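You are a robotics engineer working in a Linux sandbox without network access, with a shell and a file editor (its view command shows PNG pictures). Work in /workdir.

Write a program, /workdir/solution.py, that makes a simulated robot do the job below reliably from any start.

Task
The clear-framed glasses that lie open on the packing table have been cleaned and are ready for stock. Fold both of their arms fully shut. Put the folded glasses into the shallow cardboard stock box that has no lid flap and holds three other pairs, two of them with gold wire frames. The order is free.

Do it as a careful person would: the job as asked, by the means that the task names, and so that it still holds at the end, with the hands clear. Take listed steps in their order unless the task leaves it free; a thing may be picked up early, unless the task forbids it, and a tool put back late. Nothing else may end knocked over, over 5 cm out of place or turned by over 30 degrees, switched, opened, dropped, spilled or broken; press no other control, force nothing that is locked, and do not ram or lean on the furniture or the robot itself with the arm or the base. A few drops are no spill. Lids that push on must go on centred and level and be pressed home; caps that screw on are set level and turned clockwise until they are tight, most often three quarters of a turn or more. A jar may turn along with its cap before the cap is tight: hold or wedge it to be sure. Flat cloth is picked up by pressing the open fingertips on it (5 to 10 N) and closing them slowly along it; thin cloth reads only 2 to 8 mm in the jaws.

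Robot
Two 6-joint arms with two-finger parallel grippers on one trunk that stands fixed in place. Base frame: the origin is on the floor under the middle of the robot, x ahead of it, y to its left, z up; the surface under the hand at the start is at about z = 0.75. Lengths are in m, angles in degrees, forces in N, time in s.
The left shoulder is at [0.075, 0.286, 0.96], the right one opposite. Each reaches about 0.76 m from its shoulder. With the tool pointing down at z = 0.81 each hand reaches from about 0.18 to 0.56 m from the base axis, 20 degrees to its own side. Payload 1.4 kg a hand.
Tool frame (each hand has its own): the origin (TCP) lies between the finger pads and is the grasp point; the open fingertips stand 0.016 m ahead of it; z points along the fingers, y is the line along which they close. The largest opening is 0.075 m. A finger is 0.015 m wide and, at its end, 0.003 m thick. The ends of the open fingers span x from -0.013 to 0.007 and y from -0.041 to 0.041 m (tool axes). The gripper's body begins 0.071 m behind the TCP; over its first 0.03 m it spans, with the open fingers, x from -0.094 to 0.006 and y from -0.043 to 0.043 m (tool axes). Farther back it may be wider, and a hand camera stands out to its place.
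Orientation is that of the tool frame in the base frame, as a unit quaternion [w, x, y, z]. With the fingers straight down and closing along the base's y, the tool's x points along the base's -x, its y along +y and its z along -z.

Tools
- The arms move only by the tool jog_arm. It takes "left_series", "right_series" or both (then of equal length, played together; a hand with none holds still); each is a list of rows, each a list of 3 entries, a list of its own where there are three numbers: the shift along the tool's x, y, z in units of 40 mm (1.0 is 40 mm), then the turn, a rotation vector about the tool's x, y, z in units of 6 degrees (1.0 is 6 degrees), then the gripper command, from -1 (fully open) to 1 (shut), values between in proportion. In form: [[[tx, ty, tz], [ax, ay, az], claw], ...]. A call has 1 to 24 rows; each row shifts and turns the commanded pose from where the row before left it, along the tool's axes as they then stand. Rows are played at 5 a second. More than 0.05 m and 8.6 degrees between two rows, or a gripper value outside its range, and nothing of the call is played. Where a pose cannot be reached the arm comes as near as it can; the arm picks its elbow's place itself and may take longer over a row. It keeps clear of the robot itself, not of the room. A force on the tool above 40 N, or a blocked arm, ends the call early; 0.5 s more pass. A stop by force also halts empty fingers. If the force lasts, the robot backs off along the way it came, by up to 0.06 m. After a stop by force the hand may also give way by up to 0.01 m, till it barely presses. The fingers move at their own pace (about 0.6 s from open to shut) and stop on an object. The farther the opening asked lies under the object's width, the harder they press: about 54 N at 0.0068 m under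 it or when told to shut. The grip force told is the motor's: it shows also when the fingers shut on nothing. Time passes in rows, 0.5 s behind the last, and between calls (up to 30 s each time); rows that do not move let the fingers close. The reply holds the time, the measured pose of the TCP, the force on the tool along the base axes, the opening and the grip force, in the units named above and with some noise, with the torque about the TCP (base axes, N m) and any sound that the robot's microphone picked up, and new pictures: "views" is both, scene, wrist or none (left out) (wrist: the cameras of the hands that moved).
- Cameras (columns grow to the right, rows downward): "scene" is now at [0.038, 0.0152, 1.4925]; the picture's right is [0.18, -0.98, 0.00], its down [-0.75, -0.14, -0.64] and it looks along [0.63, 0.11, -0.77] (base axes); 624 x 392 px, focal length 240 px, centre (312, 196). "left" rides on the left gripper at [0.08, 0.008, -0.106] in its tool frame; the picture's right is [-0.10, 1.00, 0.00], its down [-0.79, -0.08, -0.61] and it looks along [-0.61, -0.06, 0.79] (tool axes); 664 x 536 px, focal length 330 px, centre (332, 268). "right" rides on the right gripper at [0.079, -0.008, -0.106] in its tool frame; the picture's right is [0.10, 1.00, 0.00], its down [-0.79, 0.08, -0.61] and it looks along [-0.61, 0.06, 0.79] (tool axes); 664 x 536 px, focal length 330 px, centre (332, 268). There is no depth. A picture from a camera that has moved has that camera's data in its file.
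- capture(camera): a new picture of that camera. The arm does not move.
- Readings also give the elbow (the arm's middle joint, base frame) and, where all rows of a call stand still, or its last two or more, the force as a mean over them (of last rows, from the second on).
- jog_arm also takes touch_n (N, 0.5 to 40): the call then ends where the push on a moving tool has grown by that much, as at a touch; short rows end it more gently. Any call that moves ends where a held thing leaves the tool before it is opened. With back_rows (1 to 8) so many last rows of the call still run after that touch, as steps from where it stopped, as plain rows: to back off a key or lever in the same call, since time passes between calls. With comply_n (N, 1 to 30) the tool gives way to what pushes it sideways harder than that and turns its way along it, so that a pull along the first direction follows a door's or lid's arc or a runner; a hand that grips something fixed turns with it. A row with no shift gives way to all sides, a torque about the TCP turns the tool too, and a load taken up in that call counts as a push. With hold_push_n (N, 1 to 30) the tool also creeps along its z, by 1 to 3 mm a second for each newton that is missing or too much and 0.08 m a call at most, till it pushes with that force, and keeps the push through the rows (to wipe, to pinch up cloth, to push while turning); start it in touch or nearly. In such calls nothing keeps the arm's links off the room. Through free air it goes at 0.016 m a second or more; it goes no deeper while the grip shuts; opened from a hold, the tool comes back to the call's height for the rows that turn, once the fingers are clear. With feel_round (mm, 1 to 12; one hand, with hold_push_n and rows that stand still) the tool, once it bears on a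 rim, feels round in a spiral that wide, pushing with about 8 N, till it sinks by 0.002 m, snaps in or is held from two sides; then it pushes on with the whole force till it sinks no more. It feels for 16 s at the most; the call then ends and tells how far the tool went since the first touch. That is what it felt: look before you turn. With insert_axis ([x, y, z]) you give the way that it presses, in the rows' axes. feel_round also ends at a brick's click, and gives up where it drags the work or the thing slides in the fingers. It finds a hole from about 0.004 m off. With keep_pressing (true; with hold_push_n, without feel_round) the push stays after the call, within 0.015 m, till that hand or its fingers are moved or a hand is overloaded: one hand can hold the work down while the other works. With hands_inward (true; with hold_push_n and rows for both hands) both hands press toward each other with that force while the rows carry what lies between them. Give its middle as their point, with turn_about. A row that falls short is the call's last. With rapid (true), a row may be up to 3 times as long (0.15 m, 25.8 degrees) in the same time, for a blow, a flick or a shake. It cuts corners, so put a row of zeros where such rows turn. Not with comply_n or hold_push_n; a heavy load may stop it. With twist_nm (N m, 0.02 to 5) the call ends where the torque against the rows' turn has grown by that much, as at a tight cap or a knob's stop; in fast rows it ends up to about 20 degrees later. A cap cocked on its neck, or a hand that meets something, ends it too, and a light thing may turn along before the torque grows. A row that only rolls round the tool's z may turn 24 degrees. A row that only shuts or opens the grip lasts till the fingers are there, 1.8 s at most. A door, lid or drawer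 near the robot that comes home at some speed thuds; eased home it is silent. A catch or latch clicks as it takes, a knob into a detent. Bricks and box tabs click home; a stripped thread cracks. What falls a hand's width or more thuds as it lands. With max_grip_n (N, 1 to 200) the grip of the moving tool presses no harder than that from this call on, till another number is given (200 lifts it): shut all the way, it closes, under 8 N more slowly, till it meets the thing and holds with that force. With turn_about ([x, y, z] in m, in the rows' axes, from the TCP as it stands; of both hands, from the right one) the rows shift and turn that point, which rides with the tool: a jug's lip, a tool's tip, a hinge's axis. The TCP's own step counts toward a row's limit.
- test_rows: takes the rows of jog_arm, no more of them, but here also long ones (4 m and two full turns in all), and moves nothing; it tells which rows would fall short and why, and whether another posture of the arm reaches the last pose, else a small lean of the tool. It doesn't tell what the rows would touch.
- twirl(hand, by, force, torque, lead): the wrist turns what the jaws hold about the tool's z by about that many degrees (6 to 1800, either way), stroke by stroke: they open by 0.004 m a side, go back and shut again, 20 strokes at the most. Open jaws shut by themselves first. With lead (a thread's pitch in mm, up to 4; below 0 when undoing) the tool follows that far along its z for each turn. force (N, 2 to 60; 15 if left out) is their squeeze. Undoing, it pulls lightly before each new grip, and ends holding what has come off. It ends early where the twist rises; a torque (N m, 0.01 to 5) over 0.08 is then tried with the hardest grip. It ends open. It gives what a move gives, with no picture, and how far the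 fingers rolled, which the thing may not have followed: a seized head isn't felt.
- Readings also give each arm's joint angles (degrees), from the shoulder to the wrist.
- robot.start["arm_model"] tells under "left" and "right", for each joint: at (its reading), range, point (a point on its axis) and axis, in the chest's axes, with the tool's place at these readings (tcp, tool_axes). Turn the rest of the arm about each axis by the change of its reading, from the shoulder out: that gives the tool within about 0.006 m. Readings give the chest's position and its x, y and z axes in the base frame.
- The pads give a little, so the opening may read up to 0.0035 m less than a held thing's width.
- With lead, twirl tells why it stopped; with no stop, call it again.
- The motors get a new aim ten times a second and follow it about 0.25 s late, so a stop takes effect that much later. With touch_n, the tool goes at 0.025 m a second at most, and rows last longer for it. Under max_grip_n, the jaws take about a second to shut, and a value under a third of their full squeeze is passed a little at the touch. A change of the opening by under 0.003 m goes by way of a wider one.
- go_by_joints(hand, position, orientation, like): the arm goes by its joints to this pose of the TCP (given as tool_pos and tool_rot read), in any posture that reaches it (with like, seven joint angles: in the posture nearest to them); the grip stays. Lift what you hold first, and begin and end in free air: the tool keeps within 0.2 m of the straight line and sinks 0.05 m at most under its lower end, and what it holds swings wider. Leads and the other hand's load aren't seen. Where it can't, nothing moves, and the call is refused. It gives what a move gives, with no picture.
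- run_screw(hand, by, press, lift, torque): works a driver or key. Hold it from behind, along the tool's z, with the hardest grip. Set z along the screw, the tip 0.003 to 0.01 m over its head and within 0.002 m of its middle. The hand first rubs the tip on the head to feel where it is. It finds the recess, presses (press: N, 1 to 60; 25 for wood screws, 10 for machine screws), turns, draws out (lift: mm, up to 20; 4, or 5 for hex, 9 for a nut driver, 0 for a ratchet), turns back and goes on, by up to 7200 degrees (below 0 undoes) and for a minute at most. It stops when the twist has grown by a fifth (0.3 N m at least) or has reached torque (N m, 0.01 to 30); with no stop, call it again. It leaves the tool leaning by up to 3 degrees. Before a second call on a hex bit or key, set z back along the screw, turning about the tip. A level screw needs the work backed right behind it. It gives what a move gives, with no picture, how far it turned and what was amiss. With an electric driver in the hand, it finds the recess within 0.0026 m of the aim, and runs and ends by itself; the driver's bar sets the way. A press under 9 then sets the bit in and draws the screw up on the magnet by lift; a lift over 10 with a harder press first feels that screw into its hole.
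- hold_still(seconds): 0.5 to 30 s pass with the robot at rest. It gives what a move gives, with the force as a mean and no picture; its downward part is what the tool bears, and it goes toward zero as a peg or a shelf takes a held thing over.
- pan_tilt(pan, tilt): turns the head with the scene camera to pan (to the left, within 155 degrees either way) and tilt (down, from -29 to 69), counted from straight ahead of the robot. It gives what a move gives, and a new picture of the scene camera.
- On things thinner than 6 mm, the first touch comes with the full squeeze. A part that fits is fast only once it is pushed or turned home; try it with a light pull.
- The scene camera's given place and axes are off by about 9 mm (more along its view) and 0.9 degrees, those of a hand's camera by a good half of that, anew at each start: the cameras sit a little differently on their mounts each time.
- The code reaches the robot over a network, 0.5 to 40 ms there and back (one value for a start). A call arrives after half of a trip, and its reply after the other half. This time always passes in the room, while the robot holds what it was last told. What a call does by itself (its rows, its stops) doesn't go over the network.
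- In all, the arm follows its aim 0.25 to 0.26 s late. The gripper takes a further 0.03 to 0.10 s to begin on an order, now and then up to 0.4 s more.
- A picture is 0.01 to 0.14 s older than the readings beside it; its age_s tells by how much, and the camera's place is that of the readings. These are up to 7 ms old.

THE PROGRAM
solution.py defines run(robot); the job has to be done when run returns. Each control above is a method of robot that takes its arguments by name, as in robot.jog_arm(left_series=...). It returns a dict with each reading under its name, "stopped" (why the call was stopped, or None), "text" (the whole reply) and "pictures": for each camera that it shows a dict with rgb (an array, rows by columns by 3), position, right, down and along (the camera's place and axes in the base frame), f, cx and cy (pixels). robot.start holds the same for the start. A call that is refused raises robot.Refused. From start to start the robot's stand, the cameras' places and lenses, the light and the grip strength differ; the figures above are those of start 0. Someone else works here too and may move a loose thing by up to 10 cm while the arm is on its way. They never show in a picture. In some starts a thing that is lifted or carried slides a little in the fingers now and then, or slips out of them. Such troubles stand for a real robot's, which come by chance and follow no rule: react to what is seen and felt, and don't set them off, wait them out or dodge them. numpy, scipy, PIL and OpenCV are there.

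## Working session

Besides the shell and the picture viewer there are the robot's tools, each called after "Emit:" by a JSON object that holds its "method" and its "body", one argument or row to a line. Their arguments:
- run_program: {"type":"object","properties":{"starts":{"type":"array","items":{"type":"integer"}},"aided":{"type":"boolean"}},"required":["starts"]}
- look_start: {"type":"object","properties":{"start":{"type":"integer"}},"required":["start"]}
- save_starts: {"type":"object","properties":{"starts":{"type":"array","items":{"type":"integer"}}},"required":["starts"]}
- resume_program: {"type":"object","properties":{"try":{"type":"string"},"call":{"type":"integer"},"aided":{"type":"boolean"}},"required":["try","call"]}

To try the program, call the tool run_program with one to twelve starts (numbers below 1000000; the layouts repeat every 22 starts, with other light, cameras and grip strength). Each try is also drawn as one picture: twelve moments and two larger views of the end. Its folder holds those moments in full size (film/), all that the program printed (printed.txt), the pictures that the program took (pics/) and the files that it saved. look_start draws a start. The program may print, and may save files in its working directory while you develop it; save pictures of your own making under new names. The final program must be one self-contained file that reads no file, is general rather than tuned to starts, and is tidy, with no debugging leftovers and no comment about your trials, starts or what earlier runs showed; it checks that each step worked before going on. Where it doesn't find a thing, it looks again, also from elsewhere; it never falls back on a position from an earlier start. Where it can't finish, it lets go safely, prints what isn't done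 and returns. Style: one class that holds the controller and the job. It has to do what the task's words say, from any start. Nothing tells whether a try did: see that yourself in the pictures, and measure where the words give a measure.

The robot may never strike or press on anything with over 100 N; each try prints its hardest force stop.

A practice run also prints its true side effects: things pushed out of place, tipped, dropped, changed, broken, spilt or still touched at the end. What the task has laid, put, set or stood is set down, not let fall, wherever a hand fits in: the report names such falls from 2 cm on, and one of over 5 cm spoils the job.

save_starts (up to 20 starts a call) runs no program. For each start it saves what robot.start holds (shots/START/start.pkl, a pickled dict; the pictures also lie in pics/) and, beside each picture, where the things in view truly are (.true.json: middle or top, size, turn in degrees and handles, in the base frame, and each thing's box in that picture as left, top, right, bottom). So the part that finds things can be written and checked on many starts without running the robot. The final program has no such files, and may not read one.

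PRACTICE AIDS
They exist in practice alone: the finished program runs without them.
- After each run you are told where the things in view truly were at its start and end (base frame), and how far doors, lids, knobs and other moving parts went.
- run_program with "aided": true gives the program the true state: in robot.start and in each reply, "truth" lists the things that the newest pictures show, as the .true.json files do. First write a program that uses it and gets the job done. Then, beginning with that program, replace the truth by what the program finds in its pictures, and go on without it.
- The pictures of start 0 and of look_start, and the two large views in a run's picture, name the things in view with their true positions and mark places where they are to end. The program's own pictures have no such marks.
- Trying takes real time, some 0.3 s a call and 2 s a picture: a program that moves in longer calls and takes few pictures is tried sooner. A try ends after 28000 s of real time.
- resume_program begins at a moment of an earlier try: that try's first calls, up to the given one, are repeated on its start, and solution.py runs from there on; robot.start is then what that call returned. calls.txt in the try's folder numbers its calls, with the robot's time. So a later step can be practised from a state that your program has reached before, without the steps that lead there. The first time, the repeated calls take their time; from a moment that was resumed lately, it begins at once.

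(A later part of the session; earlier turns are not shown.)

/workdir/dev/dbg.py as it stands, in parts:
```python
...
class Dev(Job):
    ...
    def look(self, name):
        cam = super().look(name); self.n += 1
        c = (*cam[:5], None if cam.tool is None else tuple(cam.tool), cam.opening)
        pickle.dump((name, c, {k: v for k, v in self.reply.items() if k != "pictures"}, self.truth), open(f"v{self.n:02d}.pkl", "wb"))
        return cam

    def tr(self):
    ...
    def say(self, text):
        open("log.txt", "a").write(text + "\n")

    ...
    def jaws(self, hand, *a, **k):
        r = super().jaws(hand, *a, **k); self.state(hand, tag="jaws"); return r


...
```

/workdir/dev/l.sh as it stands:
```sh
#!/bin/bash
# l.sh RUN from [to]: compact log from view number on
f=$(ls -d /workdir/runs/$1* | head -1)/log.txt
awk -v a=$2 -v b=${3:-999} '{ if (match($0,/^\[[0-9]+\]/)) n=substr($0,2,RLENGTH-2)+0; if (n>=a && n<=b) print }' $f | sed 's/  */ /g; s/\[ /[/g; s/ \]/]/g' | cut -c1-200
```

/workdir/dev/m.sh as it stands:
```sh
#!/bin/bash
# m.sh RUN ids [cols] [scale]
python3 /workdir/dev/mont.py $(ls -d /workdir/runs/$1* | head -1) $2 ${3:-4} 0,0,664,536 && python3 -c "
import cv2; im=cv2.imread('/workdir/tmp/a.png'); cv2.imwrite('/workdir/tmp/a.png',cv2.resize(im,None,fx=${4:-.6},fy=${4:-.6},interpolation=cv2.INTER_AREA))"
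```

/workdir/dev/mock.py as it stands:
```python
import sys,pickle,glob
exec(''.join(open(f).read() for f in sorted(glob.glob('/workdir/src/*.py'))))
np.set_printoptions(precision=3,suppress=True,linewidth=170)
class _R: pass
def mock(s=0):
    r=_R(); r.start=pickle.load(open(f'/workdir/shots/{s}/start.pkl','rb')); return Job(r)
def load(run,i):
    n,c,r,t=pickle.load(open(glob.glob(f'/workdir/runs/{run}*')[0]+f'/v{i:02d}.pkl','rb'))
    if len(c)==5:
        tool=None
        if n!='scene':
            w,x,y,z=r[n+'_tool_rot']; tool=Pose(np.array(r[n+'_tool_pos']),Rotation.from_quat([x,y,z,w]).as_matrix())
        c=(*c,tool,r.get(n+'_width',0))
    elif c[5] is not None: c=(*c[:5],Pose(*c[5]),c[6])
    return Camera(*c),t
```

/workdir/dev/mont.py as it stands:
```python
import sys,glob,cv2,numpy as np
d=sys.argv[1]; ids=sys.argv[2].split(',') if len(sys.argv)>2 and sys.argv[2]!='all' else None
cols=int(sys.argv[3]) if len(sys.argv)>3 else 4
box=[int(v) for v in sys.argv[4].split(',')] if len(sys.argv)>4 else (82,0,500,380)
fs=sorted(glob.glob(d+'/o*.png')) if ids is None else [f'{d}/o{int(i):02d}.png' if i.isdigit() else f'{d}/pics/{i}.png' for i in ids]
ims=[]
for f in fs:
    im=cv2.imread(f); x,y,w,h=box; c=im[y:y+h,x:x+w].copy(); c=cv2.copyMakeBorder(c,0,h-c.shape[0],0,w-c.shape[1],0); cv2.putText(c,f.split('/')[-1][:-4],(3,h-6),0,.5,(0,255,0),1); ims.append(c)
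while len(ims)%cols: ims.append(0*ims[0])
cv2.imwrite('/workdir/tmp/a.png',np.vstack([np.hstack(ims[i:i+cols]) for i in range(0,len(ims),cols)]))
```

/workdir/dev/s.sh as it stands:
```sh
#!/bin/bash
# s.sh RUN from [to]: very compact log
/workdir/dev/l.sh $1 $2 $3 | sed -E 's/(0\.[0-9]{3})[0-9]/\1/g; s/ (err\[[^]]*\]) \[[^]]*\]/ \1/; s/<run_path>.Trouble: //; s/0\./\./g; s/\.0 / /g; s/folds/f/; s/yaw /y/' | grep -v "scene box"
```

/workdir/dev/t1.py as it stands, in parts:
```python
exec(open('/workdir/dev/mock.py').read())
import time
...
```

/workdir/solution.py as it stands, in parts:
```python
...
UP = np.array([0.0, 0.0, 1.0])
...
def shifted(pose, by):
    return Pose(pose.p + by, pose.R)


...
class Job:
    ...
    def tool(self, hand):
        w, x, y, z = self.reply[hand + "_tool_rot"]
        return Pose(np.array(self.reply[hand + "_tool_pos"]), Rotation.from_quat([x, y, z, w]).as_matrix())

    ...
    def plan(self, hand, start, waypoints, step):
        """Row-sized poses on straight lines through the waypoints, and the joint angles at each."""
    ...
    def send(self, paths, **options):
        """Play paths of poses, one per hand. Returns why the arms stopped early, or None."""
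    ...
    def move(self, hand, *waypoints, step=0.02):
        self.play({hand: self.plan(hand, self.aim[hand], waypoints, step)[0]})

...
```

```bash
cd /workdir && sed -i -E 's#s/0\\\./\\\./g; s/\\\.0 / /g;#s/([^0-9])0\\./\\1./g; s/([0-9])\\.0 /\\1 /g;#' dev/s.sh && cat dev/s.sh | tail -1; dev/s.sh 023_start6 36 | grep -v "^ left p.*w.068" | cut -c1-170; dev/m.sh 023_start4 42,43,49 3 .7
```

```text
/workdir/dev/l.sh $1 $2 $3 | sed -E 's/(0\.[0-9]{3})[0-9]/\1/g; s/ (err\[[^]]*\]) \[[^]]*\]/ \1/; s/<run_path>.Trouble: //; s/([^0-9])0\./\1./g; s/([0-9])\.0 /\1 /g; s/folds/f/; s/yaw /y/' | grep -v "scene box"
[36] t161.7 scene [-2, 61, 95, 60] p[.413 -.125 .756] y122.1 z[-.84 -.54 .05] x.12 f[86.1 85.8] sup[.94 1. 1.] 95 | G[.405, -.135, .763] y-59 t5 l=85 r=87.6
[37] t176 left p[.411 -.131 .762] y119.1 z[-.87 -.49 .] x.08 f[86.2 86.9] sup[.97 1. 1.] 88 | G[.405, -.135, .763] y-59 t5 l=85 r=87.6
[38] t179.3 left p[.412 -.131 .762] y118.6 z[-.88 -.48 -.] x.08 f[86.1 87.3] sup[.97 1. .88] 76 | G[.405, -.135, .763] y-59 t5 l=85 r=87.6
[39] t181.8 left p[.414 -.132 .760] y119.2 z[-.87 -.49 -.] x.07 f[85.3 86.4] sup[1. 1. 1.] 75 | G[.405, -.135, .763] y-59 t5 l=85 r=87.6
[40] t184.2 left p[.414 -.131 .760] y118.9 z[-.88 -.48 -.01] x.08 f[85.1 87.9] sup[1. 1. 1.] 73 | G[.405, -.135, .763] y-59 t5 l=85 r=87.6
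 jaws left p[.382 -.103 .774] err[1.3 -2.6 5.1] lead[. . .] F[-1.8, 1.8, .9] w.046 g11.1 
[41] t188.4 left p[.413 -.132 .760] y119.1 z[-.87 -.49 -.01] x.07 f[85.1 88.] sup[1. 1. 1.] 62 | G[.404, -.136, .763] y-58 t5 l=85 r=87.6
 left p[.380 -.101 .786] err[-1.7 1.7 -1.8] lead[-3. 5. -9.] F[-2.5, 4.9, 1.1] w.046 g10.9 
[42] t192.6 left p[.411 -.130 .770] y118.9 z[-.88 -.48 -.] x.08 f[85. 88.] sup[1. 1. 1.] 62 | G[.402, -.134, .773] y-58 t5 l=84.9 r=87.5
 left p[.381 -.104 .864] err[1.5 -2.4 4.7] lead[2. -2. 5.] F[-3.3, 4.0, -1.5] w.029 g.1 stopped in row 1 (left hand): the held thing left the tool; the commanded pose is 
!! a move was stopped (stopped in row 1 (left hand): the held thing left the tool; the commanded pose is now the measured one)
 left p[.382 -.103 .874] err[-.6 .3 -2.1] lead[-. . -4.] F[-5.5, 8.0, -.4] w.0 g6.4 
 left p[.385 -.106 .785] err[2.3 -2.4 4.2] lead[-21. 25. -41.] F[.5, -1.1, 9.4] w.0 g6.5 
 jaws left p[.385 -.107 .784] err[23.9 -28.8 45.5] lead[. . .] F[-1.5, 1.3, 9.2] w.015 g.1 
[43] t218.9 scene [2, -10, 90, 76] p[.344 -.041 .756] y117.2 z[-.89 -.46 .02] x.11 f[84.3 83.5] sup[1. .83 .88] 90 | G[.335, -.05, .763] y-64 t5 l=85 r=87.6
[44] t232.2 left p[.342 -.048 .759] y114.6 z[-.91 -.42 .02] x.08 f[85.4 86.9] sup[1. 1. 1.] 84 | G[.335, -.05, .763] y-64 t5 l=85 r=87.6
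[45] t234.8 left p[.342 -.047 .760] y113.8 z[-.91 -.41 .02] x.08 f[86. 87.4] sup[1. 1. 1.] 79 | G[.335, -.05, .763] y-64 t5 l=85 r=87.6
[46] t238.8 left p[.344 -.046 .760] y113.9 z[-.91 -.4 -.01] x.08 f[85.7 86.8] sup[.98 1. 1.] 74 | G[.335, -.05, .763] y-64 t5 l=85 r=87.6
[47] t241 left p[.343 -.047 .76] y113.9 z[-.91 -.4 -.02] x.08 f[85.3 87.9] sup[1. 1. 1.] 66 | G[.335, -.05, .763] y-64 t5 l=85 r=87.6
 jaws left p[.315 -.018 .776] err[-. 2.3 -4.6] lead[. . .] F[2.5, -2.4, .9] w.046 g14.5 
[48] t246.2 left p[.344 -.049 .760] y114.4 z[-.91 -.41 -.02] x.07 f[85.1 88.1] sup[1. 1. 1.] 61 | G[.335, -.051, .763] y-63 t4 l=85 r=87.6
 left p[.315 -.019 .790] err[.1 -.6 .5] lead[4. -6. 9.] F[-.5, 1.6, -2.0] w.046 g14.2 
[49] t248.9 left p[.344 -.05 .775] y114.3 z[-.91 -.41 -.02] x.07 f[85. 87.9] sup[1. 1. 1.] 61 | G[.335, -.051, .778] y-63 t4 l=84.9 r=87.5
 left p[.318 -.021 .833] err[2.8 -1.6 -25.3] lead[3. -2. -25.] F[-1.0, .8, -.1] w.025 g.1 stopped in row 3 (left hand): the held thing left the tool; the commanded pose i
!! a move was stopped (stopped in row 3 (left hand): the held thing left the tool; the commanded pose is now the measured one)
 left p[.315 -.018 .876] err[.3 -.6 .3] lead[1. -1. 6.] F[-2.7, 2.7, -2.1] w.0 g13.3 
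 left p[.319 -.023 .787] err[4.6 -5.7 7.5] lead[-16. 23. -29.] F[-1.9, 2.2, 14.4] w.0 g13 
 jaws left p[.319 -.025 .787] err[21. -30.5 36.8] lead[. . .] F[-2.4, 2.2, 12.7] w.015 g.0 
[50] t270.9 scene [6, 6, 93, 64] p[.327 -.013 .757] y105.8 z[-.96 -.27 .03] x.10 f[83.7 85.9] sup[.95 .92 .88] 93 | G[.317, -.019, .763] y-75 t5 l=85 r=87.7
[51] t283.9 left p[.325 -.020 .759] y103.2 z[-.97 -.23 .01] x.07 f[85.8 86.8] sup[.98 .96 1.] 83 | G[.317, -.019, .763] y-75 t5 l=85 r=87.7
[52] t287.2 left p[.326 -.019 .761] y102.8 z[-.98 -.22 -.01] x.07 f[86. 87.3] sup[1. 1. 1.] 82 | G[.317, -.019, .763] y-75 t5 l=85 r=87.7
[53] t290.5 left p[.326 -.019 .760] y103.4 z[-.97 -.23 -.03] x.07 f[85.3 86.4] sup[1. 1. 1.] 73 | G[.317, -.019, .763] y-75 t5 l=85 r=87.7
[54] t292.8 left p[.326 -.019 .759] y102.9 z[-.97 -.22 -.02] x.07 f[85.2 88.] sup[1. 1. 1.] 72 | G[.317, -.019, .763] y-75 t5 l=85 r=87.7
 jaws left p[.301 .016 .773] err[-1.1 -.4 2.3] lead[. . .] F[-1.3, .9, 1.2] w.046 g12.6 
[55] t296.9 left p[.325 -.019 .759] y105 z[-.97 -.26 -.] x.06 f[88. 88.3] sup[1. .88 1.] 58 | G[.314, -.02, .763] y-73 t5 l=85 r=87.6
 left p[.301 .016 .788] err[-.6 -.1 .8] lead[5. -4. 7.] F[.5, -1.4, -4.3] w.046 g12.3 
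[56] t299.6 left p[.324 -.019 .774] y104.8 z[-.97 -.26 -.] x.07 f[88. 88.3] sup[1. .88 1.] 56 | G[.314, -.02, .777] y-73 t5 l=84.9 r=87.6
 left p[.3 .018 .859] err[-1.3 1.1 .2] lead[2. -3. 6.] F[.5, -.3, -3.4] w.046 g1.2 
[57] t303 left p[.322 -.017 .844] y103 z[-.97 -.22 -.01] x.07 f[88. 88.] sup[. . .] -31 | G[.271, .016, .758] y-81 t180 l=85 r=87.7
[57] t303 left slid p[.323 -.023 .866] y102.8 z[-.98 -.22 -.01] x-.10 f[88. 88.6] sup[.55 . .78] 6 | G[.271, .016, .758] y-81 t180 l=85 r=87.7
!! the left camera has lost the glasses
 jaws left p[.300 .017 .861] err[-2.4 2.9 -3.5] lead[. . .] F[.2, .4, -.7] w.031 g.1 
[58] t315.8 scene [4, 54, 77, 103] p[.254 .016 .761] y99.8 z[.99 .17 -.02] x.02 f[81.7 84.4] sup[1. 1. 1.] 103 | G[.271, .016, .758] y-81 t180 l=85 r=87.7
[59] t328.8 left p[.253 .010 .763] y97.7 z[.99 .13 -.] x-.00 f[82.9 89.] sup[.98 1. .92] 80 | G[.271, .016, .758] y-81 t180 l=85 r=87.7
[60] t332.9 left p[.254 .007 .761] y97.8 z[.99 .14 .01] x-.02 f[82.9 88.8] sup[1. 1. 1.] 80 | G[.271, .016, .758] y-81 t180 l=85 r=87.7
[61] t336.1 left p[.255 .006 .761] y98 z[.99 .14 -.] x-.02 f[83.3 88.3] sup[1. 1. 1.] 66 | G[.271, .016, .758] y-81 t180 l=85 r=87.7
[62] t339.8 left p[.256 .009 .762] y97.8 z[.99 .14 -.05] x-.02 f[84.2 88.4] sup[1. 1. 1.] 68 | G[.271, .016, .758] y-81 t180 l=85 r=87.7
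 left p[.264 .049 .768] err[-.4 -.7 3.3] lead[-3. 7. -17.] F[-8.6, 7.5, 22.9] w.067 g.0 
!! something holds the left hand back
[63] t352.4 scene [-6, 55, 78, 103] p[.255 .016 .761] y99.9 z[.99 .17 -.02] x.02 f[81.7 84.4] sup[1. 1. 1.] 103 | G[.271, .016, .758] y-81 t180 l=85 r=87.7
[64] t365.1 left p[.253 .010 .764] y97.7 z[.99 .13 -.01] x-.00 f[83. 88.9] sup[.98 1. .92] 82 | G[.271, .016, .758] y-81 t180 l=85 r=87.7
[65] t369.9 left p[.255 .007 .761] y97.9 z[.99 .14 .01] x-.02 f[82.8 88.8] sup[1. 1. 1.] 82 | G[.271, .016, .758] y-81 t180 l=85 r=87.7
[66] t373.1 left p[.254 .006 .760] y98 z[.99 .14 -.] x-.02 f[83.3 88.3] sup[1. 1. 1.] 72 | G[.271, .016, .758] y-81 t180 l=85 r=87.7
[67] t377.6 left p[.256 .01 .762] y98.3 z[.99 .14 -.02] x-.01 f[84.1 88.3] sup[1. 1. 1.] 65 | G[.271, .016, .758] y-81 t180 l=85 r=87.7
 left p[.262 .050 .767] err[-2. -.4 2.1] lead[10. -3. -11.] F[-10.4, 9.0, 24.1] w.067 g.1 
!! something holds the left hand back
[68] t390.3 scene [2, 54, 76, 103] p[.254 .016 .761] y99.9 z[.98 .17 -.02] x.02 f[81.6 84.4] sup[1. 1. 1.] 103 | G[.271, .016, .758] y-81 t180 l=85 r=87.7
[69] t403.4 left p[.253 .009 .763] y97.8 z[.99 .14 .01] x-.00 f[82.8 88.9] sup[.98 1. .96] 81 | G[.271, .016, .758] y-81 t180 l=85 r=87.7
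[70] t407.4 left p[.255 .005 .760] y97.9 z[.99 .14 -.] x-.02 f[82.9 88.6] sup[1. 1. 1.] 82 | G[.271, .016, .758] y-81 t180 l=85 r=87.7
[71] t410.6 left p[.256 .008 .761] y98.2 z[.99 .14 -.01] x-.02 f[83.3 88.5] sup[1. 1. 1.] 71 | G[.271, .016, .758] y-81 t180 l=85 r=87.7
[72] t417.4 left p[.256 .011 .763] y98.5 z[.99 .15 -.02] x-.01 f[84.5 88.4] sup[1. 1. 1.] 62 | G[.271, .016, .758] y-81 t180 l=85 r=87.7
 jaws left p[.272 .051 .767] err[4.7 -5. 9.8] lead[. . .] F[-2.3, 2.4, 9.3] w.046 g13.3 
[73] t423.8 left p[.264 .010 .761] y96.8 z[.99 .12 .01] x-.01 f[84.8 86.6] sup[.85 1. .92] 48 | G[.276, .015, .758] y-88 t180 l=85 r=87.7
 left p[.270 .051 .781] err[-1.3 .1 .3] lead[7. -7. 9.] F[2.1, -2.0, -4.1] w.047 g13 
[74] t426.7 left p[.263 .012 .776] y97.4 z[.99 .13 .01] x.00 f[85.4 86.5] sup[.89 1. .92] 52 | G[.275, .016, .772] y-88 t180 l=85 r=87.7
 left p[.271 .052 .850] err[.2 .7 1.] lead[5. -6. 9.] F[.3, -.2, -4.7] w.047 g13.6 
[75] t430.1 left p[.264 .011 .844] y96.8 z[.99 .12 .01] x-.00 f[83.9 85.9] sup[.85 1. 1.] 54 | G[.274, .016, .84] y-88 t180 l=85 r=87.7
 left p[.482 .253 .849] err[. 1.3 -.5] lead[6. -3. 3.] F[-5.5, .5, .2] w.047 g13 
[76] t437.8 left p[.500 .216 .842] y133.3 z[.73 .69 .01] x.01 f[83.8 86.2] sup[.89 1. .88] 52 | G[.506, .224, .84] y-52 t179 l=85 r=87.7
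[76] left box p[.622 .15 .751] y-47.1 z[-. .03 1.] sup .88 | [[.623, .156, .753]]
 left p[.557 .178 .835] err[.2 1. .1] lead[4. -4. 2.] F[-11.1, .8, -.7] w.047 g13.8 
[77] t442.8 left p[.572 .141 .830] y132 z[.74 .67 -.01] x.00 f[83.7 86.3] sup[.87 1. .88] 50 | G[.58, .148, .826] y-54 t178 l=85 r=87.7
[77] left box p[.622 .152 .751] y-46.6 z[.01 .03 1.] sup .76 | [[.623, .156, .753]]
 left p[.565 .171 .811] err[1.8 -.4 .8] lead[8. -5. 3.] F[-.3, 1.7, -.4] w.047 g13 
[78] t445.8 left p[.582 .133 .806] y131.7 z[.75 .66 -.02] x-.01 f[83.7 86.7] sup[.87 1. .88] 52 | G[.589, .141, .802] y-53 t178 l=85 r=87.7
 left p[.562 .171 .798] err[-1.1 -.2 -2.5] lead[8. -5. 16.] F[-.2, -.4, -2.3] w.047 g13 
 jaws left p[.565 .171 .798] err[-4.4 4.4 .4] lead[. . .] F[.6, -.1, -.9] w.063 g.1 
[79] left box p[.621 .153 .753] y-46.6 z[.01 .02 1.] sup .86 | [[.623, .156, .753]]
[79] t455.9 inspect p[.571 .126 .781] y123.1 z[.83 .54 .17] x.00 f[82.7 89.] sup[1. 1. 1.] 83 | G[.584, .135, .777] y-56 t171 l=85 r=87.7
```

View /workdir/tmp/a.png

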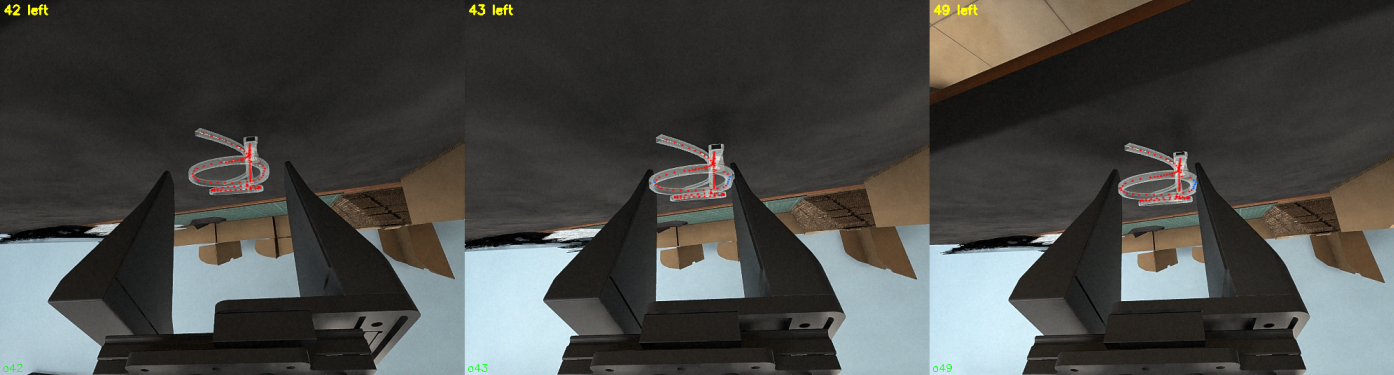

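```bash
cd /workdir && grep -n "max_grip\|stopped\|left the tool" runs/023_start6/calls.txt | cut -c1-200 | head -12; sed -n 170,182p runs/023_start6/calls.txt | cut -c1-160; for s in 4 5 6 7 8 9; do echo "== $s"; grep -E "^\[(9|1[0-9]|2[0-9]|3[01])\].* right p" runs/023_start$s/log.txt | sed -E 's/.*\| G\[(.*)\] y(.*) t([0-9]+) l.*/\1 \2 \3/; s/0\.//g; s/\.0//' | uniq | tr '\n' ';'; echo; done
```

```text
170 188.4 s hold_still
171 188.4 s capture
172 189.3 s jog_arm
173 190.1 s jog_arm
174 190.8 s jog_arm
175 191.6 s jog_arm
176 192.6 s hold_still
177 192.6 s capture
178 193.9 s jog_arm
179 194.9 s jog_arm
180 196.1 s jog_arm
181 196.8 s jog_arm
182 197.8 s jog_arm
== 4
57, -16, 787 -126 87;465, -089, 796 -134 102;465, -088, 797 -134 102;465, -088, 798 -134 102;466, -088, 797 -134 102;466, -088, 798 -134 102;455, -088, 784 -51 62;
== 5
569, -09, 788 -126 85;483, -066, 791 -130 101;483, -066, 792 -130 101;484, -066, 792 -130 100;484, -066, 793 -130 100;484, -065, 794 -130 100;477, -065, 781 -48 63;475, -066, 768 -47 59;
== 6
496, -09, 788 -126 87;444, -112, 8 -136 103;445, -112, 801 -136 103;446, -113, 801 -136 103;446, -113, 802 -136 103;448, -113, 802 -136 102;45, -116, 802 -137 102;449, -114, 803 -137 102;
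== 7
531, -124, 786 -128 84;464, -088, 79 -132 98;463, -088, 79 -132 98;463, -087, 79 -132 99;463, -087, 791 -132 99;463, -087, 791 -132 98;463, -087, 792 -132 98;461, -085, 781 -50 61;
== 8
568, -161, 787 -126 87;486, -049, 793 -127 97;486, -048, 793 -127 97;486, -048, 794 -127 97;487, -048, 794 -127 97;487, -048, 795 -127 97;486, -048, 795 -127 97;488, -048, 795 -127 97;487, -047, 795 -127 97;471, -048, 789 -45 55;
== 9
566, -088, 787 -126 85;486, -059, 788 -124 100;486, -065, 784 -125 96;492, -067, 784 -128 94;482, -059, 786 -124 100;482, -059, 787 -124 100;483, -058, 787 -124 100;484, -059, 788 -124 100;484, -058, 789 -124 100;
```

```bash
cd /workdir && sed -n 166,171p runs/023_start6/calls.txt; cat > dev/e8.py <<'E'

FORCE = 15
def go(j):
    h = "left"
    def show(tag):
        j.look(h); j.say(f"{tag} [{j.n}] t{j.reply['t']} tool{j.tool(h).p} w{j.reply['left_width']} g{j.reply['left_grasp_force']} {j.tr()}")
    j.opening[h] = 0.068
    show("before")
    j.jaws(h, 0.0, FORCE); show("shut")
    j.robot.hold_still(seconds=20); show("20s")
    for dz in (0.02, 0.03, 0.04, -0.07, 0.07, -0.07, 0.07):
        r = j.send({h: j.plan(h, j.aim[h], [shifted(j.aim[h], dz * UP)], 0.015)[0]}); show(f"dz{dz} {r}")
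        if r: return
        j.robot.hold_still(seconds=6); show("6s")
E
cat src/*.py dev/dbg.py dev/e8.py > solution.py
```

```text
166 184.2 s hold_still
167 184.3 s capture
168 185.2 s jog_arm
169 187.4 s jog_arm
170 188.4 s hold_still
171 188.4 s capture
```

Emit:
{"method": "resume_program", "body": {
  "try": "023_start6",
  "call": 168,
  "aided": true
}}

```text
start 6: the program ran to its end; ended at 282 s after 50 calls; force stops 0; side effects: clear glasses is still touched; picture: runs/024_start6/film.png
truly, at the start (base frame, m): right temple arm middle [0.489, 0.003, 0.758], turned to 0.5 degrees (shut 88.0, open 0.0); left temple arm middle [0.406, -0.093, 0.757], turned to 4.0 degrees (shut 85.0, open 0.0); clear glasses middle [0.498, -0.089, 0.773], turned -129.0 degrees; left stock box top [0.623, 0.156, 0.753], turned -135.0 degrees; gold wire glasses middle [0.565, 0.214, 0.766], turned -133.0 degrees; left temple arm middle [0.57, 0.204, 0.755], turned to 85.0 degrees (shut 85.0, open 0.0); right temple arm middle [0.576, 0.212, 0.761], turned to 87.6 degrees (shut 88.0, open 0.0); gold pilot sunglasses middle [0.615, 0.165, 0.766], turned -137.0 degrees; left stock box middle [0.623, 0.156, 0.779], turned -135.0 degrees
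truly, at the end (base frame, m): right temple arm middle [0.404, -0.125, 0.827], turned to 86.7 degrees (shut 88.0, open 0.0); left temple arm middle [0.409, -0.133, 0.819], turned to 82.9 degrees (shut 85.0, open 0.0); clear glasses middle [0.399, -0.134, 0.833], turned -63.0 degrees; left stock box top [0.623, 0.156, 0.753], turned -135.0 degrees; cutting mat middle [0.597, -0.335, 0.751], turned -135.0 degrees; corner tab middle [0.712, -0.052, 0.804], turned to 0.0 degrees (shut 0.0, open 90.0); corner tab middle [0.714, -0.051, 0.807], turned to 5.0 degrees (shut 0.0, open 90.0); gold pilot sunglasses middle [0.615, 0.165, 0.766], turned -137.0 degrees; left stock box middle [0.623, 0.156, 0.779], turned -135.0 degrees; brown oval glasses middle [0.664, 0.115, 0.766], turned -135.0 degrees; clear plastic bag middle [0.388, -0.479, 0.758], its own corners [[0.327, -0.385, 0.759], [0.277, -0.462, 0.762], [0.452, -0.576, 0.753], [0.503, -0.5, 0.759]], 100% lying open; left temple arm middle [0.668, 0.106, 0.755], turned to 85.0 degrees (shut 85.0, open 0.0); clear plastic bag middle [0.406, -0.458, 0.753], its own corners [[0.356, -0.358, 0.755], [0.298, -0.429, 0.751], [0.461, -0.562, 0.751], [0.519, -0.491, 0.755]], 100% lying open; clear plastic bag middle [0.39, -0.48, 0.755], its own corners [[0.316, -0.397, 0.754], [0.28, -0.48, 0.764], [0.47, -0.566, 0.753], [0.507, -0.482, 0.759]], 100% lying open; black lens cloth middle [0.55, -0.411, 0.754], its own corners [[0.536, -0.321, 0.752], [0.557, -0.398, 0.753], [0.553, -0.494, 0.769], [0.558, -0.417, 0.753]], 73% lying open; clear plastic bag middle [0.412, -0.508, 0.761], its own corners [[0.329, -0.434, 0.761], [0.302, -0.521, 0.765], [0.501, -0.584, 0.761], [0.529, -0.497, 0.762]], 100% lying open
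truly, parts that move: right temple arm turns from 88 (shut) to 0 (open) degrees: 0.5 at the start, 0.5 to 0.5 on the way, 0.5 at the end; left temple arm turns from 85 (shut) to 0 (open) degrees: 4 at the start, 4 to 4 on the way, 4 at the end; left temple arm turns from 85 (shut) to 0 (open) degrees: 85 at the start, 85 to 85 on the way, 85 at the end; right temple arm turns from 88 (shut) to 0 (open) degrees: 87.6 at the start, 87.6 to 87.6 on the way, 87.6 at the end; right temple arm turns from 88 (shut) to 0 (open) degrees: 0.5 at the start, 0.5 to 87.7 on the way, 86.7 at the end; left temple arm turns from 85 (shut) to 0 (open) degrees: 4 at the start, 4 to 85 on the way, 85 at the end; right stock box flap turns from 90 (shut) to 0 (open) degrees: -3 at the start, -3 to -3 on the way, -3 at the end; corner tab turns from 0 (shut) to 90 (open) degrees: 0 at the start, 0 to 0 on the way, 0 at the end
```

```bash
cd /workdir && cat runs/024_start6/log.txt | cut -c1-170; python3 - <<'E'
exec(open('/workdir/dev/mock.py').read())
t=[]
for run,i in (('023_start6',41),('023_start6',42),('023_start6',56),('024_start6',2),('024_start6',3),('024_start6',17)):
    cam,_=load(run,i); im=cv2.resize(cam.rgb[170:350,220:440,::-1],None,fx=2,fy=2,interpolation=cv2.INTER_CUBIC); cv2.putText(im,f'{run[:3]} {i}',(5,20),0,.7,(0,255,255),2); t.append(im)
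cv2.imwrite('/workdir/tmp/a.png',np.vstack([np.hstack(t[:3]),np.hstack(t[3:])]))
E
```

```text
before [1] t186.3 tool[ 0.3821 -0.1043  0.7765] w0.068 g0.0 G[0.405, -0.135, 0.763] y-59.0 t5 l=85.0 r=87.6
   jaws left p[ 0.3823 -0.1035  0.7757] err[ 0.   0.8 -1.1] [ 0.2  0.1 -0.3] lead[0. 0. 0.] F[-2.5, 2.8, 2.0] w0.0464 g11.3 
shut [2] t189.5 tool[ 0.3822 -0.1036  0.7758] w0.0464 g11.2 G[0.404, -0.136, 0.763] y-58.0 t5 l=85.0 r=87.6
20s [3] t211.1 tool[ 0.3825 -0.1038  0.7757] w0.0464 g11.2 G[0.405, -0.136, 0.763] y-58.0 t5 l=85.0 r=87.6
dz0.02 None [4] t213.2 tool[ 0.3789 -0.0995  0.7783] w0.0464 g11.8 G[0.401, -0.131, 0.764] y-59.0 t5 l=85.0 r=87.6
6s [5] t220.8 tool[ 0.3792 -0.0996  0.7789] w0.046 g10.9 G[0.401, -0.132, 0.765] y-59.0 t5 l=84.7 r=87.5
dz0.03 None [6] t223.0 tool[ 0.3785 -0.0996  0.8078] w0.046 g11.8 G[0.401, -0.131, 0.793] y-59.0 t6 l=84.7 r=87.4
6s [7] t230.7 tool[ 0.3789 -0.0997  0.8088] w0.046 g11.1 G[0.401, -0.132, 0.794] y-59.0 t6 l=84.4 r=87.4
dz0.04 None [8] t232.9 tool[ 0.3786 -0.0995  0.8466] w0.046 g11.3 G[0.401, -0.132, 0.832] y-59.0 t6 l=84.4 r=87.3
6s [9] t240.5 tool[ 0.379  -0.1     0.8476] w0.046 g10.7 G[0.401, -0.132, 0.833] y-59.0 t6 l=84.2 r=87.2
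dz-0.07 None [10] t243.2 tool[ 0.3815 -0.1035  0.7958] w0.046 g11.4 G[0.404, -0.136, 0.783] y-59.0 t4 l=84.1 r=87.2
6s [11] t250.8 tool[ 0.3813 -0.1031  0.7951] w0.046 g11.5 G[0.403, -0.135, 0.782] y-59.0 t4 l=83.9 r=87.1
dz0.07 None [12] t253.4 tool[ 0.3784 -0.0994  0.8473] w0.046 g11.3 G[0.4, -0.131, 0.832] y-59.0 t6 l=83.8 r=87.1
6s [13] t261.0 tool[ 0.3788 -0.0995  0.8483] w0.046 g10.9 G[0.4, -0.132, 0.833] y-59.0 t6 l=83.6 r=87.0
dz-0.07 None [14] t263.7 tool[ 0.3819 -0.1021  0.7952] w0.046 g10.6 G[0.403, -0.135, 0.782] y-59.0 t5 l=83.5 r=87.0
6s [15] t271.3 tool[ 0.3815 -0.1019  0.7945] w0.046 g10.6 G[0.403, -0.134, 0.781] y-59.0 t5 l=83.3 r=86.9
dz0.07 None [16] t273.9 tool[ 0.3796 -0.1003  0.8488] w0.0452 g15.1 G[0.399, -0.134, 0.832] y-63.0 t8 l=83.2 r=86.8
6s [17] t281.6 tool[ 0.3799 -0.1008  0.8497] w0.0452 g14.9 G[0.399, -0.134, 0.833] y-63.0 t8 l=82.9 r=86.7
```

View /workdir/tmp/a.png

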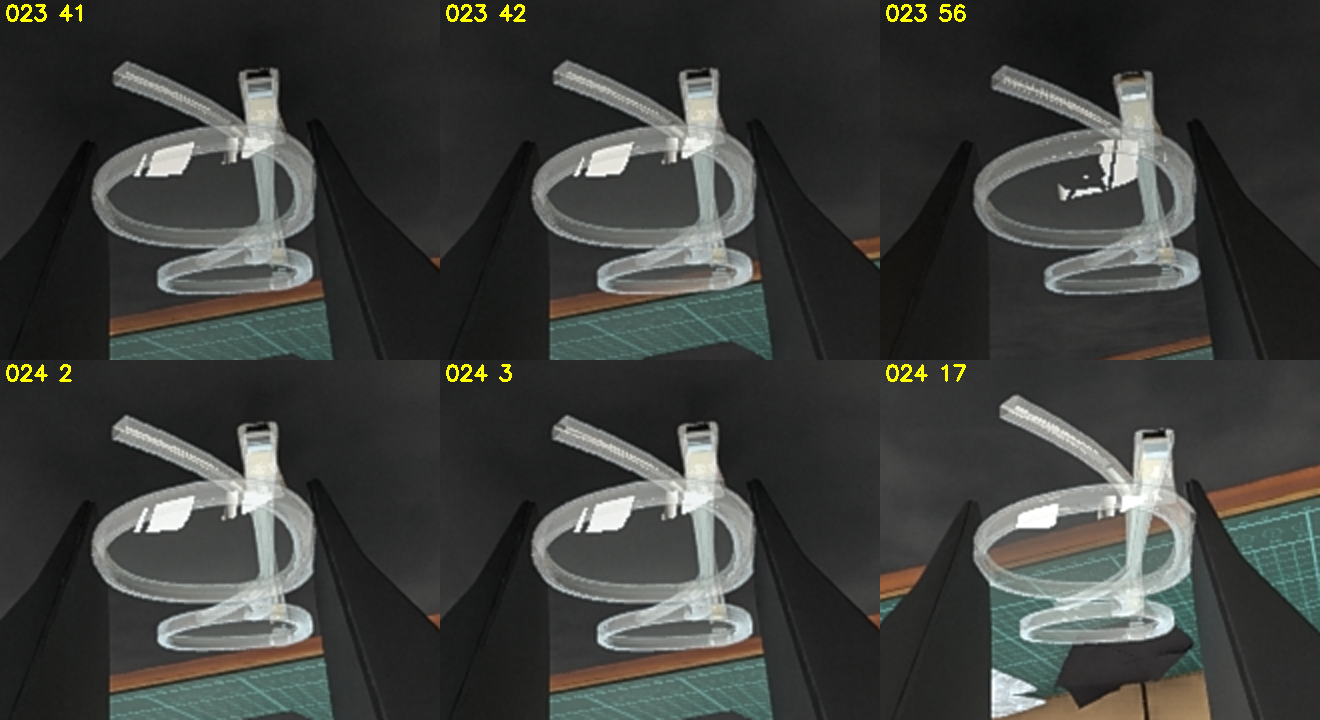

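```bash
cd /workdir && grep "^\[[789]\]" runs/023_start6/log.txt | cut -c1-20; awk '$2>30 && $2<46' runs/023_start6/calls.txt | tr '\n' ';'; cat > dev/e8.py <<'E'

def go(j):
    h = "right"
    def show(tag):
        j.look(h); g = [t for t in j.truth if t["name"] == "clear glasses"][0]
        j.say(f"{tag} [{j.n}] t{j.reply['t']} rel{(1e3*(np.array(g['centre'])-j.tool(h).p)).round(0)} z{g['centre'][2]} y{g['yaw']} t{g['tilt']} w{j.reply[h+'_width']} g{j.reply[h+'_grasp_force']}")
    j.opening[h] = 0.0
    j.move(h, shifted(j.aim[h], [-0.08, -0.03, 0.01]))
    show("before")
    for dz in (0.03, 0.06) + (-0.07, 0.07) * 10:
        r = j.send({h: j.plan(h, j.aim[h], [shifted(j.aim[h], dz * UP)], 0.015)[0]}); show(f"dz{dz} {r}")
        if r: return
E
cat src/*.py dev/dbg.py dev/e8.py > solution.py
```

```text
[7] t35.3 right p[ 0
[8] t39.7 right p[ 0
[9] t43.1 right p[ 0
22 30.5 s jog_arm;23 31.5 s hold_still;24 31.6 s capture;25 32.8 s jog_arm;26 33.5 s jog_arm;27 34.2 s jog_arm;28 35.3 s hold_still;29 35.3 s capture;30 36.5 s jog_arm;31 38.7 s jog_arm;32 39.7 s hold_still;33 39.8 s capture;34 40.6 s jog_arm;35 41.4 s jog_arm;36 42.1 s jog_arm;37 43.1 s hold_still;38 43.2 s capture;39 44.5 s jog_arm;40 45.2 s jog_arm;
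```

Emit:
{"method": "resume_program", "body": {
  "try": "023_start6",
  "call": 37,
  "aided": true
}}

```text
start 6: the program ran to its end; ended at 104 s after 69 calls; force stops 0; side effects: clear glasses was dropped, not set down; clear glasses was let fall 9 cm into its place; picture: runs/025_start6/film.png
truly, at the start (base frame, m): right temple arm middle [0.489, 0.003, 0.758], turned to 0.5 degrees (shut 88.0, open 0.0); left temple arm middle [0.406, -0.093, 0.757], turned to 4.0 degrees (shut 85.0, open 0.0); clear glasses middle [0.498, -0.089, 0.773], turned -129.0 degrees; left stock box top [0.623, 0.156, 0.753], turned -135.0 degrees; gold wire glasses middle [0.565, 0.214, 0.766], turned -133.0 degrees; left temple arm middle [0.57, 0.204, 0.755], turned to 85.0 degrees (shut 85.0, open 0.0); right temple arm middle [0.576, 0.212, 0.761], turned to 87.6 degrees (shut 88.0, open 0.0); gold pilot sunglasses middle [0.615, 0.165, 0.766], turned -137.0 degrees; left stock box middle [0.623, 0.156, 0.779], turned -135.0 degrees
truly, at the end (base frame, m): right temple arm middle [0.337, -0.056, 0.758], turned to 5.4 degrees (shut 88.0, open 0.0); left temple arm middle [0.3, -0.164, 0.757], turned to 11.1 degrees (shut 85.0, open 0.0); clear glasses middle [0.38, -0.133, 0.773], turned -108.0 degrees; left stock box top [0.623, 0.156, 0.753], turned -135.0 degrees; cutting mat middle [0.597, -0.335, 0.751], turned -135.0 degrees; corner tab middle [0.712, -0.052, 0.804], turned to 0.0 degrees (shut 0.0, open 90.0); corner tab middle [0.714, -0.051, 0.807], turned to 5.0 degrees (shut 0.0, open 90.0); black lens cloth middle [0.55, -0.411, 0.754], its own corners [[0.536, -0.321, 0.752], [0.557, -0.398, 0.753], [0.553, -0.494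, 0.769], [0.558, -0.417, 0.753]], 73% lying open; clear plastic bag middle [0.406, -0.458, 0.753], its own corners [[0.356, -0.358, 0.755], [0.298, -0.429, 0.751], [0.461, -0.562, 0.751], [0.519, -0.491, 0.755]], 100% lying open; clear plastic bag middle [0.388, -0.479, 0.758], its own corners [[0.327, -0.385, 0.759], [0.277, -0.462, 0.762], [0.452, -0.576, 0.753], [0.503, -0.5, 0.759]], 100% lying open; clear plastic bag middle [0.39, -0.48, 0.755], its own corners [[0.316, -0.397, 0.754], [0.28, -0.48, 0.764], [0.47, -0.566, 0.753], [0.507, -0.482, 0.759]], 100% lying open; box near end wall middle [0.749, -0.022, 0.803], turned to 0.0 degrees (shut 0.0, open 90.0); box near end wall middle [0.751, -0.021, 0.806], turned to 3.0 degrees (shut 0.0, open 90.0); box front wall middle [0.772, -0.129, 0.804], turned to 0.0 degrees (shut 0.0, open 90.0); box front wall middle [0.773, -0.128, 0.806], turned to -0.0 degrees (shut 0.0, open 90.0); brown oval glasses middle [0.664, 0.115, 0.766], turned -135.0 degrees
truly, parts that move: right temple arm turns from 88 (shut) to 0 (open) degrees: 0.5 at the start, 0.5 to 0.5 on the way, 0.5 at the end; left temple arm turns from 85 (shut) to 0 (open) degrees: 4 at the start, 4 to 4 on the way, 4 at the end; left temple arm turns from 85 (shut) to 0 (open) degrees: 85 at the start, 85 to 85 on the way, 85 at the end; right temple arm turns from 88 (shut) to 0 (open) degrees: 87.6 at the start, 87.6 to 87.6 on the way, 87.6 at the end; right temple arm turns from 88 (shut) to 0 (open) degrees: 0.5 at the start, 0.5 to 6.4 on the way, 5.4 at the end; left temple arm turns from 85 (shut) to 0 (open) degrees: 4 at the start, 4 to 11.1 on the way, 11.1 at the end; right stock box flap turns from 90 (shut) to 0 (open) degrees: -3 at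 the start, -3 to -3 on the way, -3 at the end; corner tab turns from 0 (shut) to 90 (open) degrees: 0 at the start, 0 to 0 on the way, 0 at the end
```

```bash
cd /workdir && sed 's/  */ /g' runs/025_start6/log.txt | cut -c1-170
```

```text
before [1] t45.7 rel[ 3. 4. -10.] z0.788 y-127.0 t88 w0.0038 g18.8
dz0.03 None [2] t48.0 rel[ 4. 5. -10.] z0.816 y-127.0 t87 w0.0038 g19.3
dz0.06 None [3] t50.6 rel[ 4. 6. -10.] z0.876 y-127.0 t87 w0.0038 g19.3
dz-0.07 None [4] t53.3 rel[ 3. 3. -10.] z0.818 y-127.0 t87 w0.0038 g19.0
dz0.07 None [5] t55.9 rel[ 3. 4. -11.] z0.874 y-127.0 t88 w0.0038 g18.8
dz-0.07 None [6] t58.6 rel[ 2. 4. -11.] z0.818 y-127.0 t87 w0.0038 g18.9
dz0.07 None [7] t61.2 rel[ 3. 4. -12.] z0.874 y-127.0 t88 w0.0038 g17.8
dz-0.07 None [8] t63.8 rel[ 2. 3. -10.] z0.819 y-127.0 t87 w0.0038 g19.0
dz0.07 None [9] t66.5 rel[ 2. 4. -11.] z0.875 y-127.0 t88 w0.0038 g18.5
dz-0.07 None [10] t69.2 rel[ 2. 4. -10.] z0.816 y-127.0 t87 w0.0038 g18.5
dz0.07 None [11] t71.8 rel[ -1. 1. -14.] z0.872 y-128.0 t88 w0.0034 g17.9
dz-0.07 None [12] t74.5 rel[ -1. 1. -13.] z0.815 y-128.0 t87 w0.0034 g18.0
dz0.07 None [13] t77.1 rel[ -1. 0. -14.] z0.871 y-128.0 t88 w0.0034 g18.1
dz-0.07 None [14] t79.8 rel[ -1. -1. -13.] z0.815 y-128.0 t87 w0.0034 g18.1
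dz0.07 None [15] t82.4 rel[ -1. 1. -14.] z0.872 y-128.0 t88 w0.0034 g17.9
dz-0.07 None [16] t85.1 rel[ -1. -1. -13.] z0.815 y-128.0 t87 w0.0034 g17.9
dz0.07 None [17] t87.7 rel[ -1. 0. -13.] z0.872 y-128.0 t88 w0.0034 g18.3
dz-0.07 None [18] t90.3 rel[ -1. -1. -13.] z0.815 y-128.0 t87 w0.0034 g18.1
dz0.07 None [19] t93.0 rel[ -1. 0. -13.] z0.872 y-128.0 t88 w0.0034 g17.3
dz-0.07 None [20] t95.6 rel[ 0. -0. -13.] z0.815 y-128.0 t87 w0.0034 g17.8
dz0.07 None [21] t98.3 rel[ -3. -3. -18.] z0.869 y-128.0 t88 w0.0034 g16.6
dz-0.07 None [22] t100.9 rel[ -2. -3. -17.] z0.812 y-128.0 t87 w0.0034 g16.2
dz0.07 None [23] t103.5 rel[ -31. -6. -112.] z0.773 y-108.0 t84 w0.0004 g0.0
```

```bash
cd /workdir
cat > dev/e8.py <<'E'

FORCE = 5
def go(j):
    h = "left"
    def show(tag):
        j.look(h); g = [t for t in j.truth if t["name"] == "clear glasses"][0]
        j.say(f"{tag} [{j.n}] t{j.reply['t']} rel{(1e3*(np.array(g['centre'])-j.tool(h).p)).round(0)} z{g['centre'][2]} y{g['yaw']} t{g['tilt']} w{j.reply[h+'_width']} g{j.reply[h+'_grasp_force']}")
    j.jaws(h, 0.0, FORCE)
    show("before")
    for dz in (0.05, 0.04) + (-0.07, 0.07) * 14:
        r = j.send({h: j.plan(h, j.aim[h], [shifted(j.aim[h], dz * UP)], 0.015)[0]}); show(f"dz{dz} {r}")
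        if r or j.reply[h+'_width'] < .03: return
E
cat src/*.py dev/dbg.py dev/e8.py > solution.py
```

```text
(no output)
```

Emit:
{"method": "resume_program", "body": {
  "try": "023_start6",
  "call": 168,
  "aided": true
}}

```text
start 6: the program ran to its end; ended at 268 s after 93 calls; force stops 0; side effects: clear glasses is still touched; picture: runs/026_start6/film.png
truly, at the start (base frame, m): right temple arm middle [0.489, 0.003, 0.758], turned to 0.5 degrees (shut 88.0, open 0.0); left temple arm middle [0.406, -0.093, 0.757], turned to 4.0 degrees (shut 85.0, open 0.0); clear glasses middle [0.498, -0.089, 0.773], turned -129.0 degrees; left stock box top [0.623, 0.156, 0.753], turned -135.0 degrees; gold wire glasses middle [0.565, 0.214, 0.766], turned -133.0 degrees; left temple arm middle [0.57, 0.204, 0.755], turned to 85.0 degrees (shut 85.0, open 0.0); right temple arm middle [0.576, 0.212, 0.761], turned to 87.6 degrees (shut 88.0, open 0.0); gold pilot sunglasses middle [0.615, 0.165, 0.766], turned -137.0 degrees; left stock box middle [0.623, 0.156, 0.779], turned -135.0 degrees
truly, at the end (base frame, m): right temple arm middle [0.402, -0.123, 0.824], turned to 86.6 degrees (shut 88.0, open 0.0); left temple arm middle [0.406, -0.13, 0.815], turned to 82.7 degrees (shut 85.0, open 0.0); clear glasses middle [0.397, -0.132, 0.829], turned -64.0 degrees; left stock box top [0.623, 0.156, 0.753], turned -135.0 degrees; cutting mat middle [0.597, -0.335, 0.751], turned -135.0 degrees; corner tab middle [0.712, -0.052, 0.804], turned to 0.0 degrees (shut 0.0, open 90.0); corner tab middle [0.714, -0.051, 0.807], turned to 5.0 degrees (shut 0.0, open 90.0); gold pilot sunglasses middle [0.615, 0.165, 0.766], turned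 -137.0 degrees; left stock box middle [0.623, 0.156, 0.779], turned -135.0 degrees; brown oval glasses middle [0.664, 0.115, 0.766], turned -135.0 degrees; clear plastic bag middle [0.388, -0.479, 0.758], its own corners [[0.327, -0.385, 0.759], [0.277, -0.462, 0.762], [0.452, -0.576, 0.753], [0.503, -0.5, 0.759]], 100% lying open; left temple arm middle [0.668, 0.106, 0.755], turned to 85.0 degrees (shut 85.0, open 0.0); clear plastic bag middle [0.406, -0.458, 0.753], its own corners [[0.356, -0.358, 0.755], [0.298, -0.429, 0.751], [0.461, -0.562, 0.751], [0.519, -0.491, 0.755]], 100% lying open; clear plastic bag middle [0.39, -0.48, 0.755], its own corners [[0.316, -0.397, 0.754], [0.28, -0.48, 0.764], [0.47, -0.566, 0.753], [0.507, -0.482, 0.759]], 100% lying open; black lens cloth middle [0.55, -0.411, 0.754], its own corners [[0.536, -0.321, 0.752], [0.557, -0.398, 0.753], [0.553, -0.494, 0.769], [0.558, -0.417, 0.753]], 73% lying open; clear plastic bag middle [0.412, -0.508, 0.761], its own corners [[0.329, -0.434, 0.761], [0.302, -0.521, 0.765], [0.501, -0.584, 0.761], [0.529, -0.497, 0.762]], 100% lying open
truly, parts that move: right temple arm turns from 88 (shut) to 0 (open) degrees: 0.5 at the start, 0.5 to 0.5 on the way, 0.5 at the end; left temple arm turns from 85 (shut) to 0 (open) degrees: 4 at the start, 4 to 4 on the way, 4 at the end; left temple arm turns from 85 (shut) to 0 (open) degrees: 85 at the start, 85 to 85 on the way, 85 at the end; right temple arm turns from 88 (shut) to 0 (open) degrees: 87.6 at the start, 87.6 to 87.6 on the way, 87.6 at the end; right temple arm turns from 88 (shut) to 0 (open) degrees: 87.6 at the start, 87.6 to 87.6 on the way, 87.6 at the end; left temple arm turns from 85 (shut) to 0 (open) degrees: 85 at the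 start, 85 to 85 on the way, 85 at the end; corner tab turns from 0 (shut) to 90 (open) degrees: 0 at the start, 0 to 0 on the way, 0 at the end; corner tab turns from 0 (shut) to 90 (open) degrees: 5 at the start, 5 to 5 on the way, 5 at the end
```

```bash
cd /workdir && sed 's/  */ /g' runs/026_start6/log.txt | cut -c1-120; sed -i 's/^FORCE = 5/FORCE = 30/' dev/e8.py; cat src/*.py dev/dbg.py dev/e8.py > solution.py
```

```text
 jaws left p[ 0.3824 -0.1036 0.775 ] err[ 0.1 0.7 -1.8] [ 0.2 0.1 -0.3] lead[0. 0. 0.] F[-1.7, 2.2, 0.5] w0.0464 g7.1 
before [1] t189.1 rel[ 22. -32. -12.] z0.763 y-58.0 t5 w0.0464 g7.2
dz0.05 None [2] t191.5 rel[ 22. -32. -13.] z0.796 y-58.0 t5 w0.0464 g7.1
dz0.04 None [3] t193.8 rel[ 23. -32. -14.] z0.834 y-58.0 t5 w0.0464 g7.2
dz-0.07 None [4] t196.4 rel[ 22. -33. -11.] z0.784 y-58.0 t4 w0.0464 g7.1
dz0.07 None [5] t199.1 rel[ 22. -32. -14.] z0.833 y-58.0 t6 w0.0464 g7.3
dz-0.07 None [6] t201.7 rel[ 20. -34. -14.] z0.782 y-61.0 t6 w0.046 g4.5
dz0.07 None [7] t204.4 rel[ 20. -34. -16.] z0.831 y-61.0 t8 w0.046 g4.4
dz-0.07 None [8] t207.0 rel[ 21. -34. -14.] z0.783 y-61.0 t6 w0.046 g4.7
dz0.07 None [9] t209.6 rel[ 22. -33. -16.] z0.831 y-61.0 t8 w0.046 g4.0
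dz-0.07 None [10] t212.3 rel[ 21. -34. -14.] z0.781 y-61.0 t6 w0.046 g4.8
dz0.07 None [11] t214.9 rel[ 21. -34. -16.] z0.831 y-62.0 t8 w0.046 g4.4
dz-0.07 None [12] t217.6 rel[ 21. -33. -14.] z0.782 y-61.0 t7 w0.046 g4.1
dz0.07 None [13] t220.2 rel[ 21. -34. -17.] z0.831 y-62.0 t8 w0.046 g4.2
dz-0.07 None [14] t222.8 rel[ 22. -33. -14.] z0.781 y-61.0 t7 w0.046 g4.2
dz0.07 None [15] t225.5 rel[ 21. -34. -16.] z0.832 y-62.0 t8 w0.046 g4.0
dz-0.07 None [16] t228.1 rel[ 20. -34. -13.] z0.782 y-62.0 t7 w0.046 g4.0
dz0.07 None [17] t230.8 rel[ 19. -33. -18.] z0.828 y-63.0 t12 w0.0456 g2.6
dz-0.07 None [18] t233.4 rel[ 19. -34. -16.] z0.78 y-63.0 t11 w0.0456 g2.9
dz0.07 None [19] t236.0 rel[ 19. -34. -19.] z0.827 y-63.0 t13 w0.0456 g2.4
dz-0.07 None [20] t238.7 rel[ 19. -33. -16.] z0.78 y-63.0 t11 w0.0456 g3.3
dz0.07 None [21] t241.3 rel[ 19. -33. -19.] z0.828 y-63.0 t13 w0.0456 g2.9
dz-0.07 None [22] t243.9 rel[ 20. -33. -16.] z0.778 y-63.0 t11 w0.0456 g2.9
dz0.07 None [23] t246.6 rel[ 19. -33. -19.] z0.828 y-64.0 t13 w0.0456 g2.6
dz-0.07 None [24] t249.2 rel[ 19. -33. -16.] z0.778 y-63.0 t11 w0.0456 g3.5
dz0.07 None [25] t251.9 rel[ 20. -33. -19.] z0.828 y-64.0 t13 w0.0456 g3.4
dz-0.07 None [26] t254.5 rel[ 19. -33. -16.] z0.78 y-63.0 t11 w0.0456 g3.0
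dz0.07 None [27] t257.1 rel[ 19. -33. -18.] z0.83 y-64.0 t13 w0.0456 g3.2
dz-0.07 None [28] t259.8 rel[ 19. -34. -16.] z0.78 y-63.0 t11 w0.0456 g3.4
dz0.07 None [29] t262.4 rel[ 19. -33. -19.] z0.828 y-64.0 t13 w0.0456 g3.0
dz-0.07 None [30] t265.1 rel[ 19. -33. -16.] z0.78 y-63.0 t11 w0.0456 g3.2
dz0.07 None [31] t267.7 rel[ 19. -33. -19.] z0.829 y-64.0 t13 w0.0456 g2.8
```

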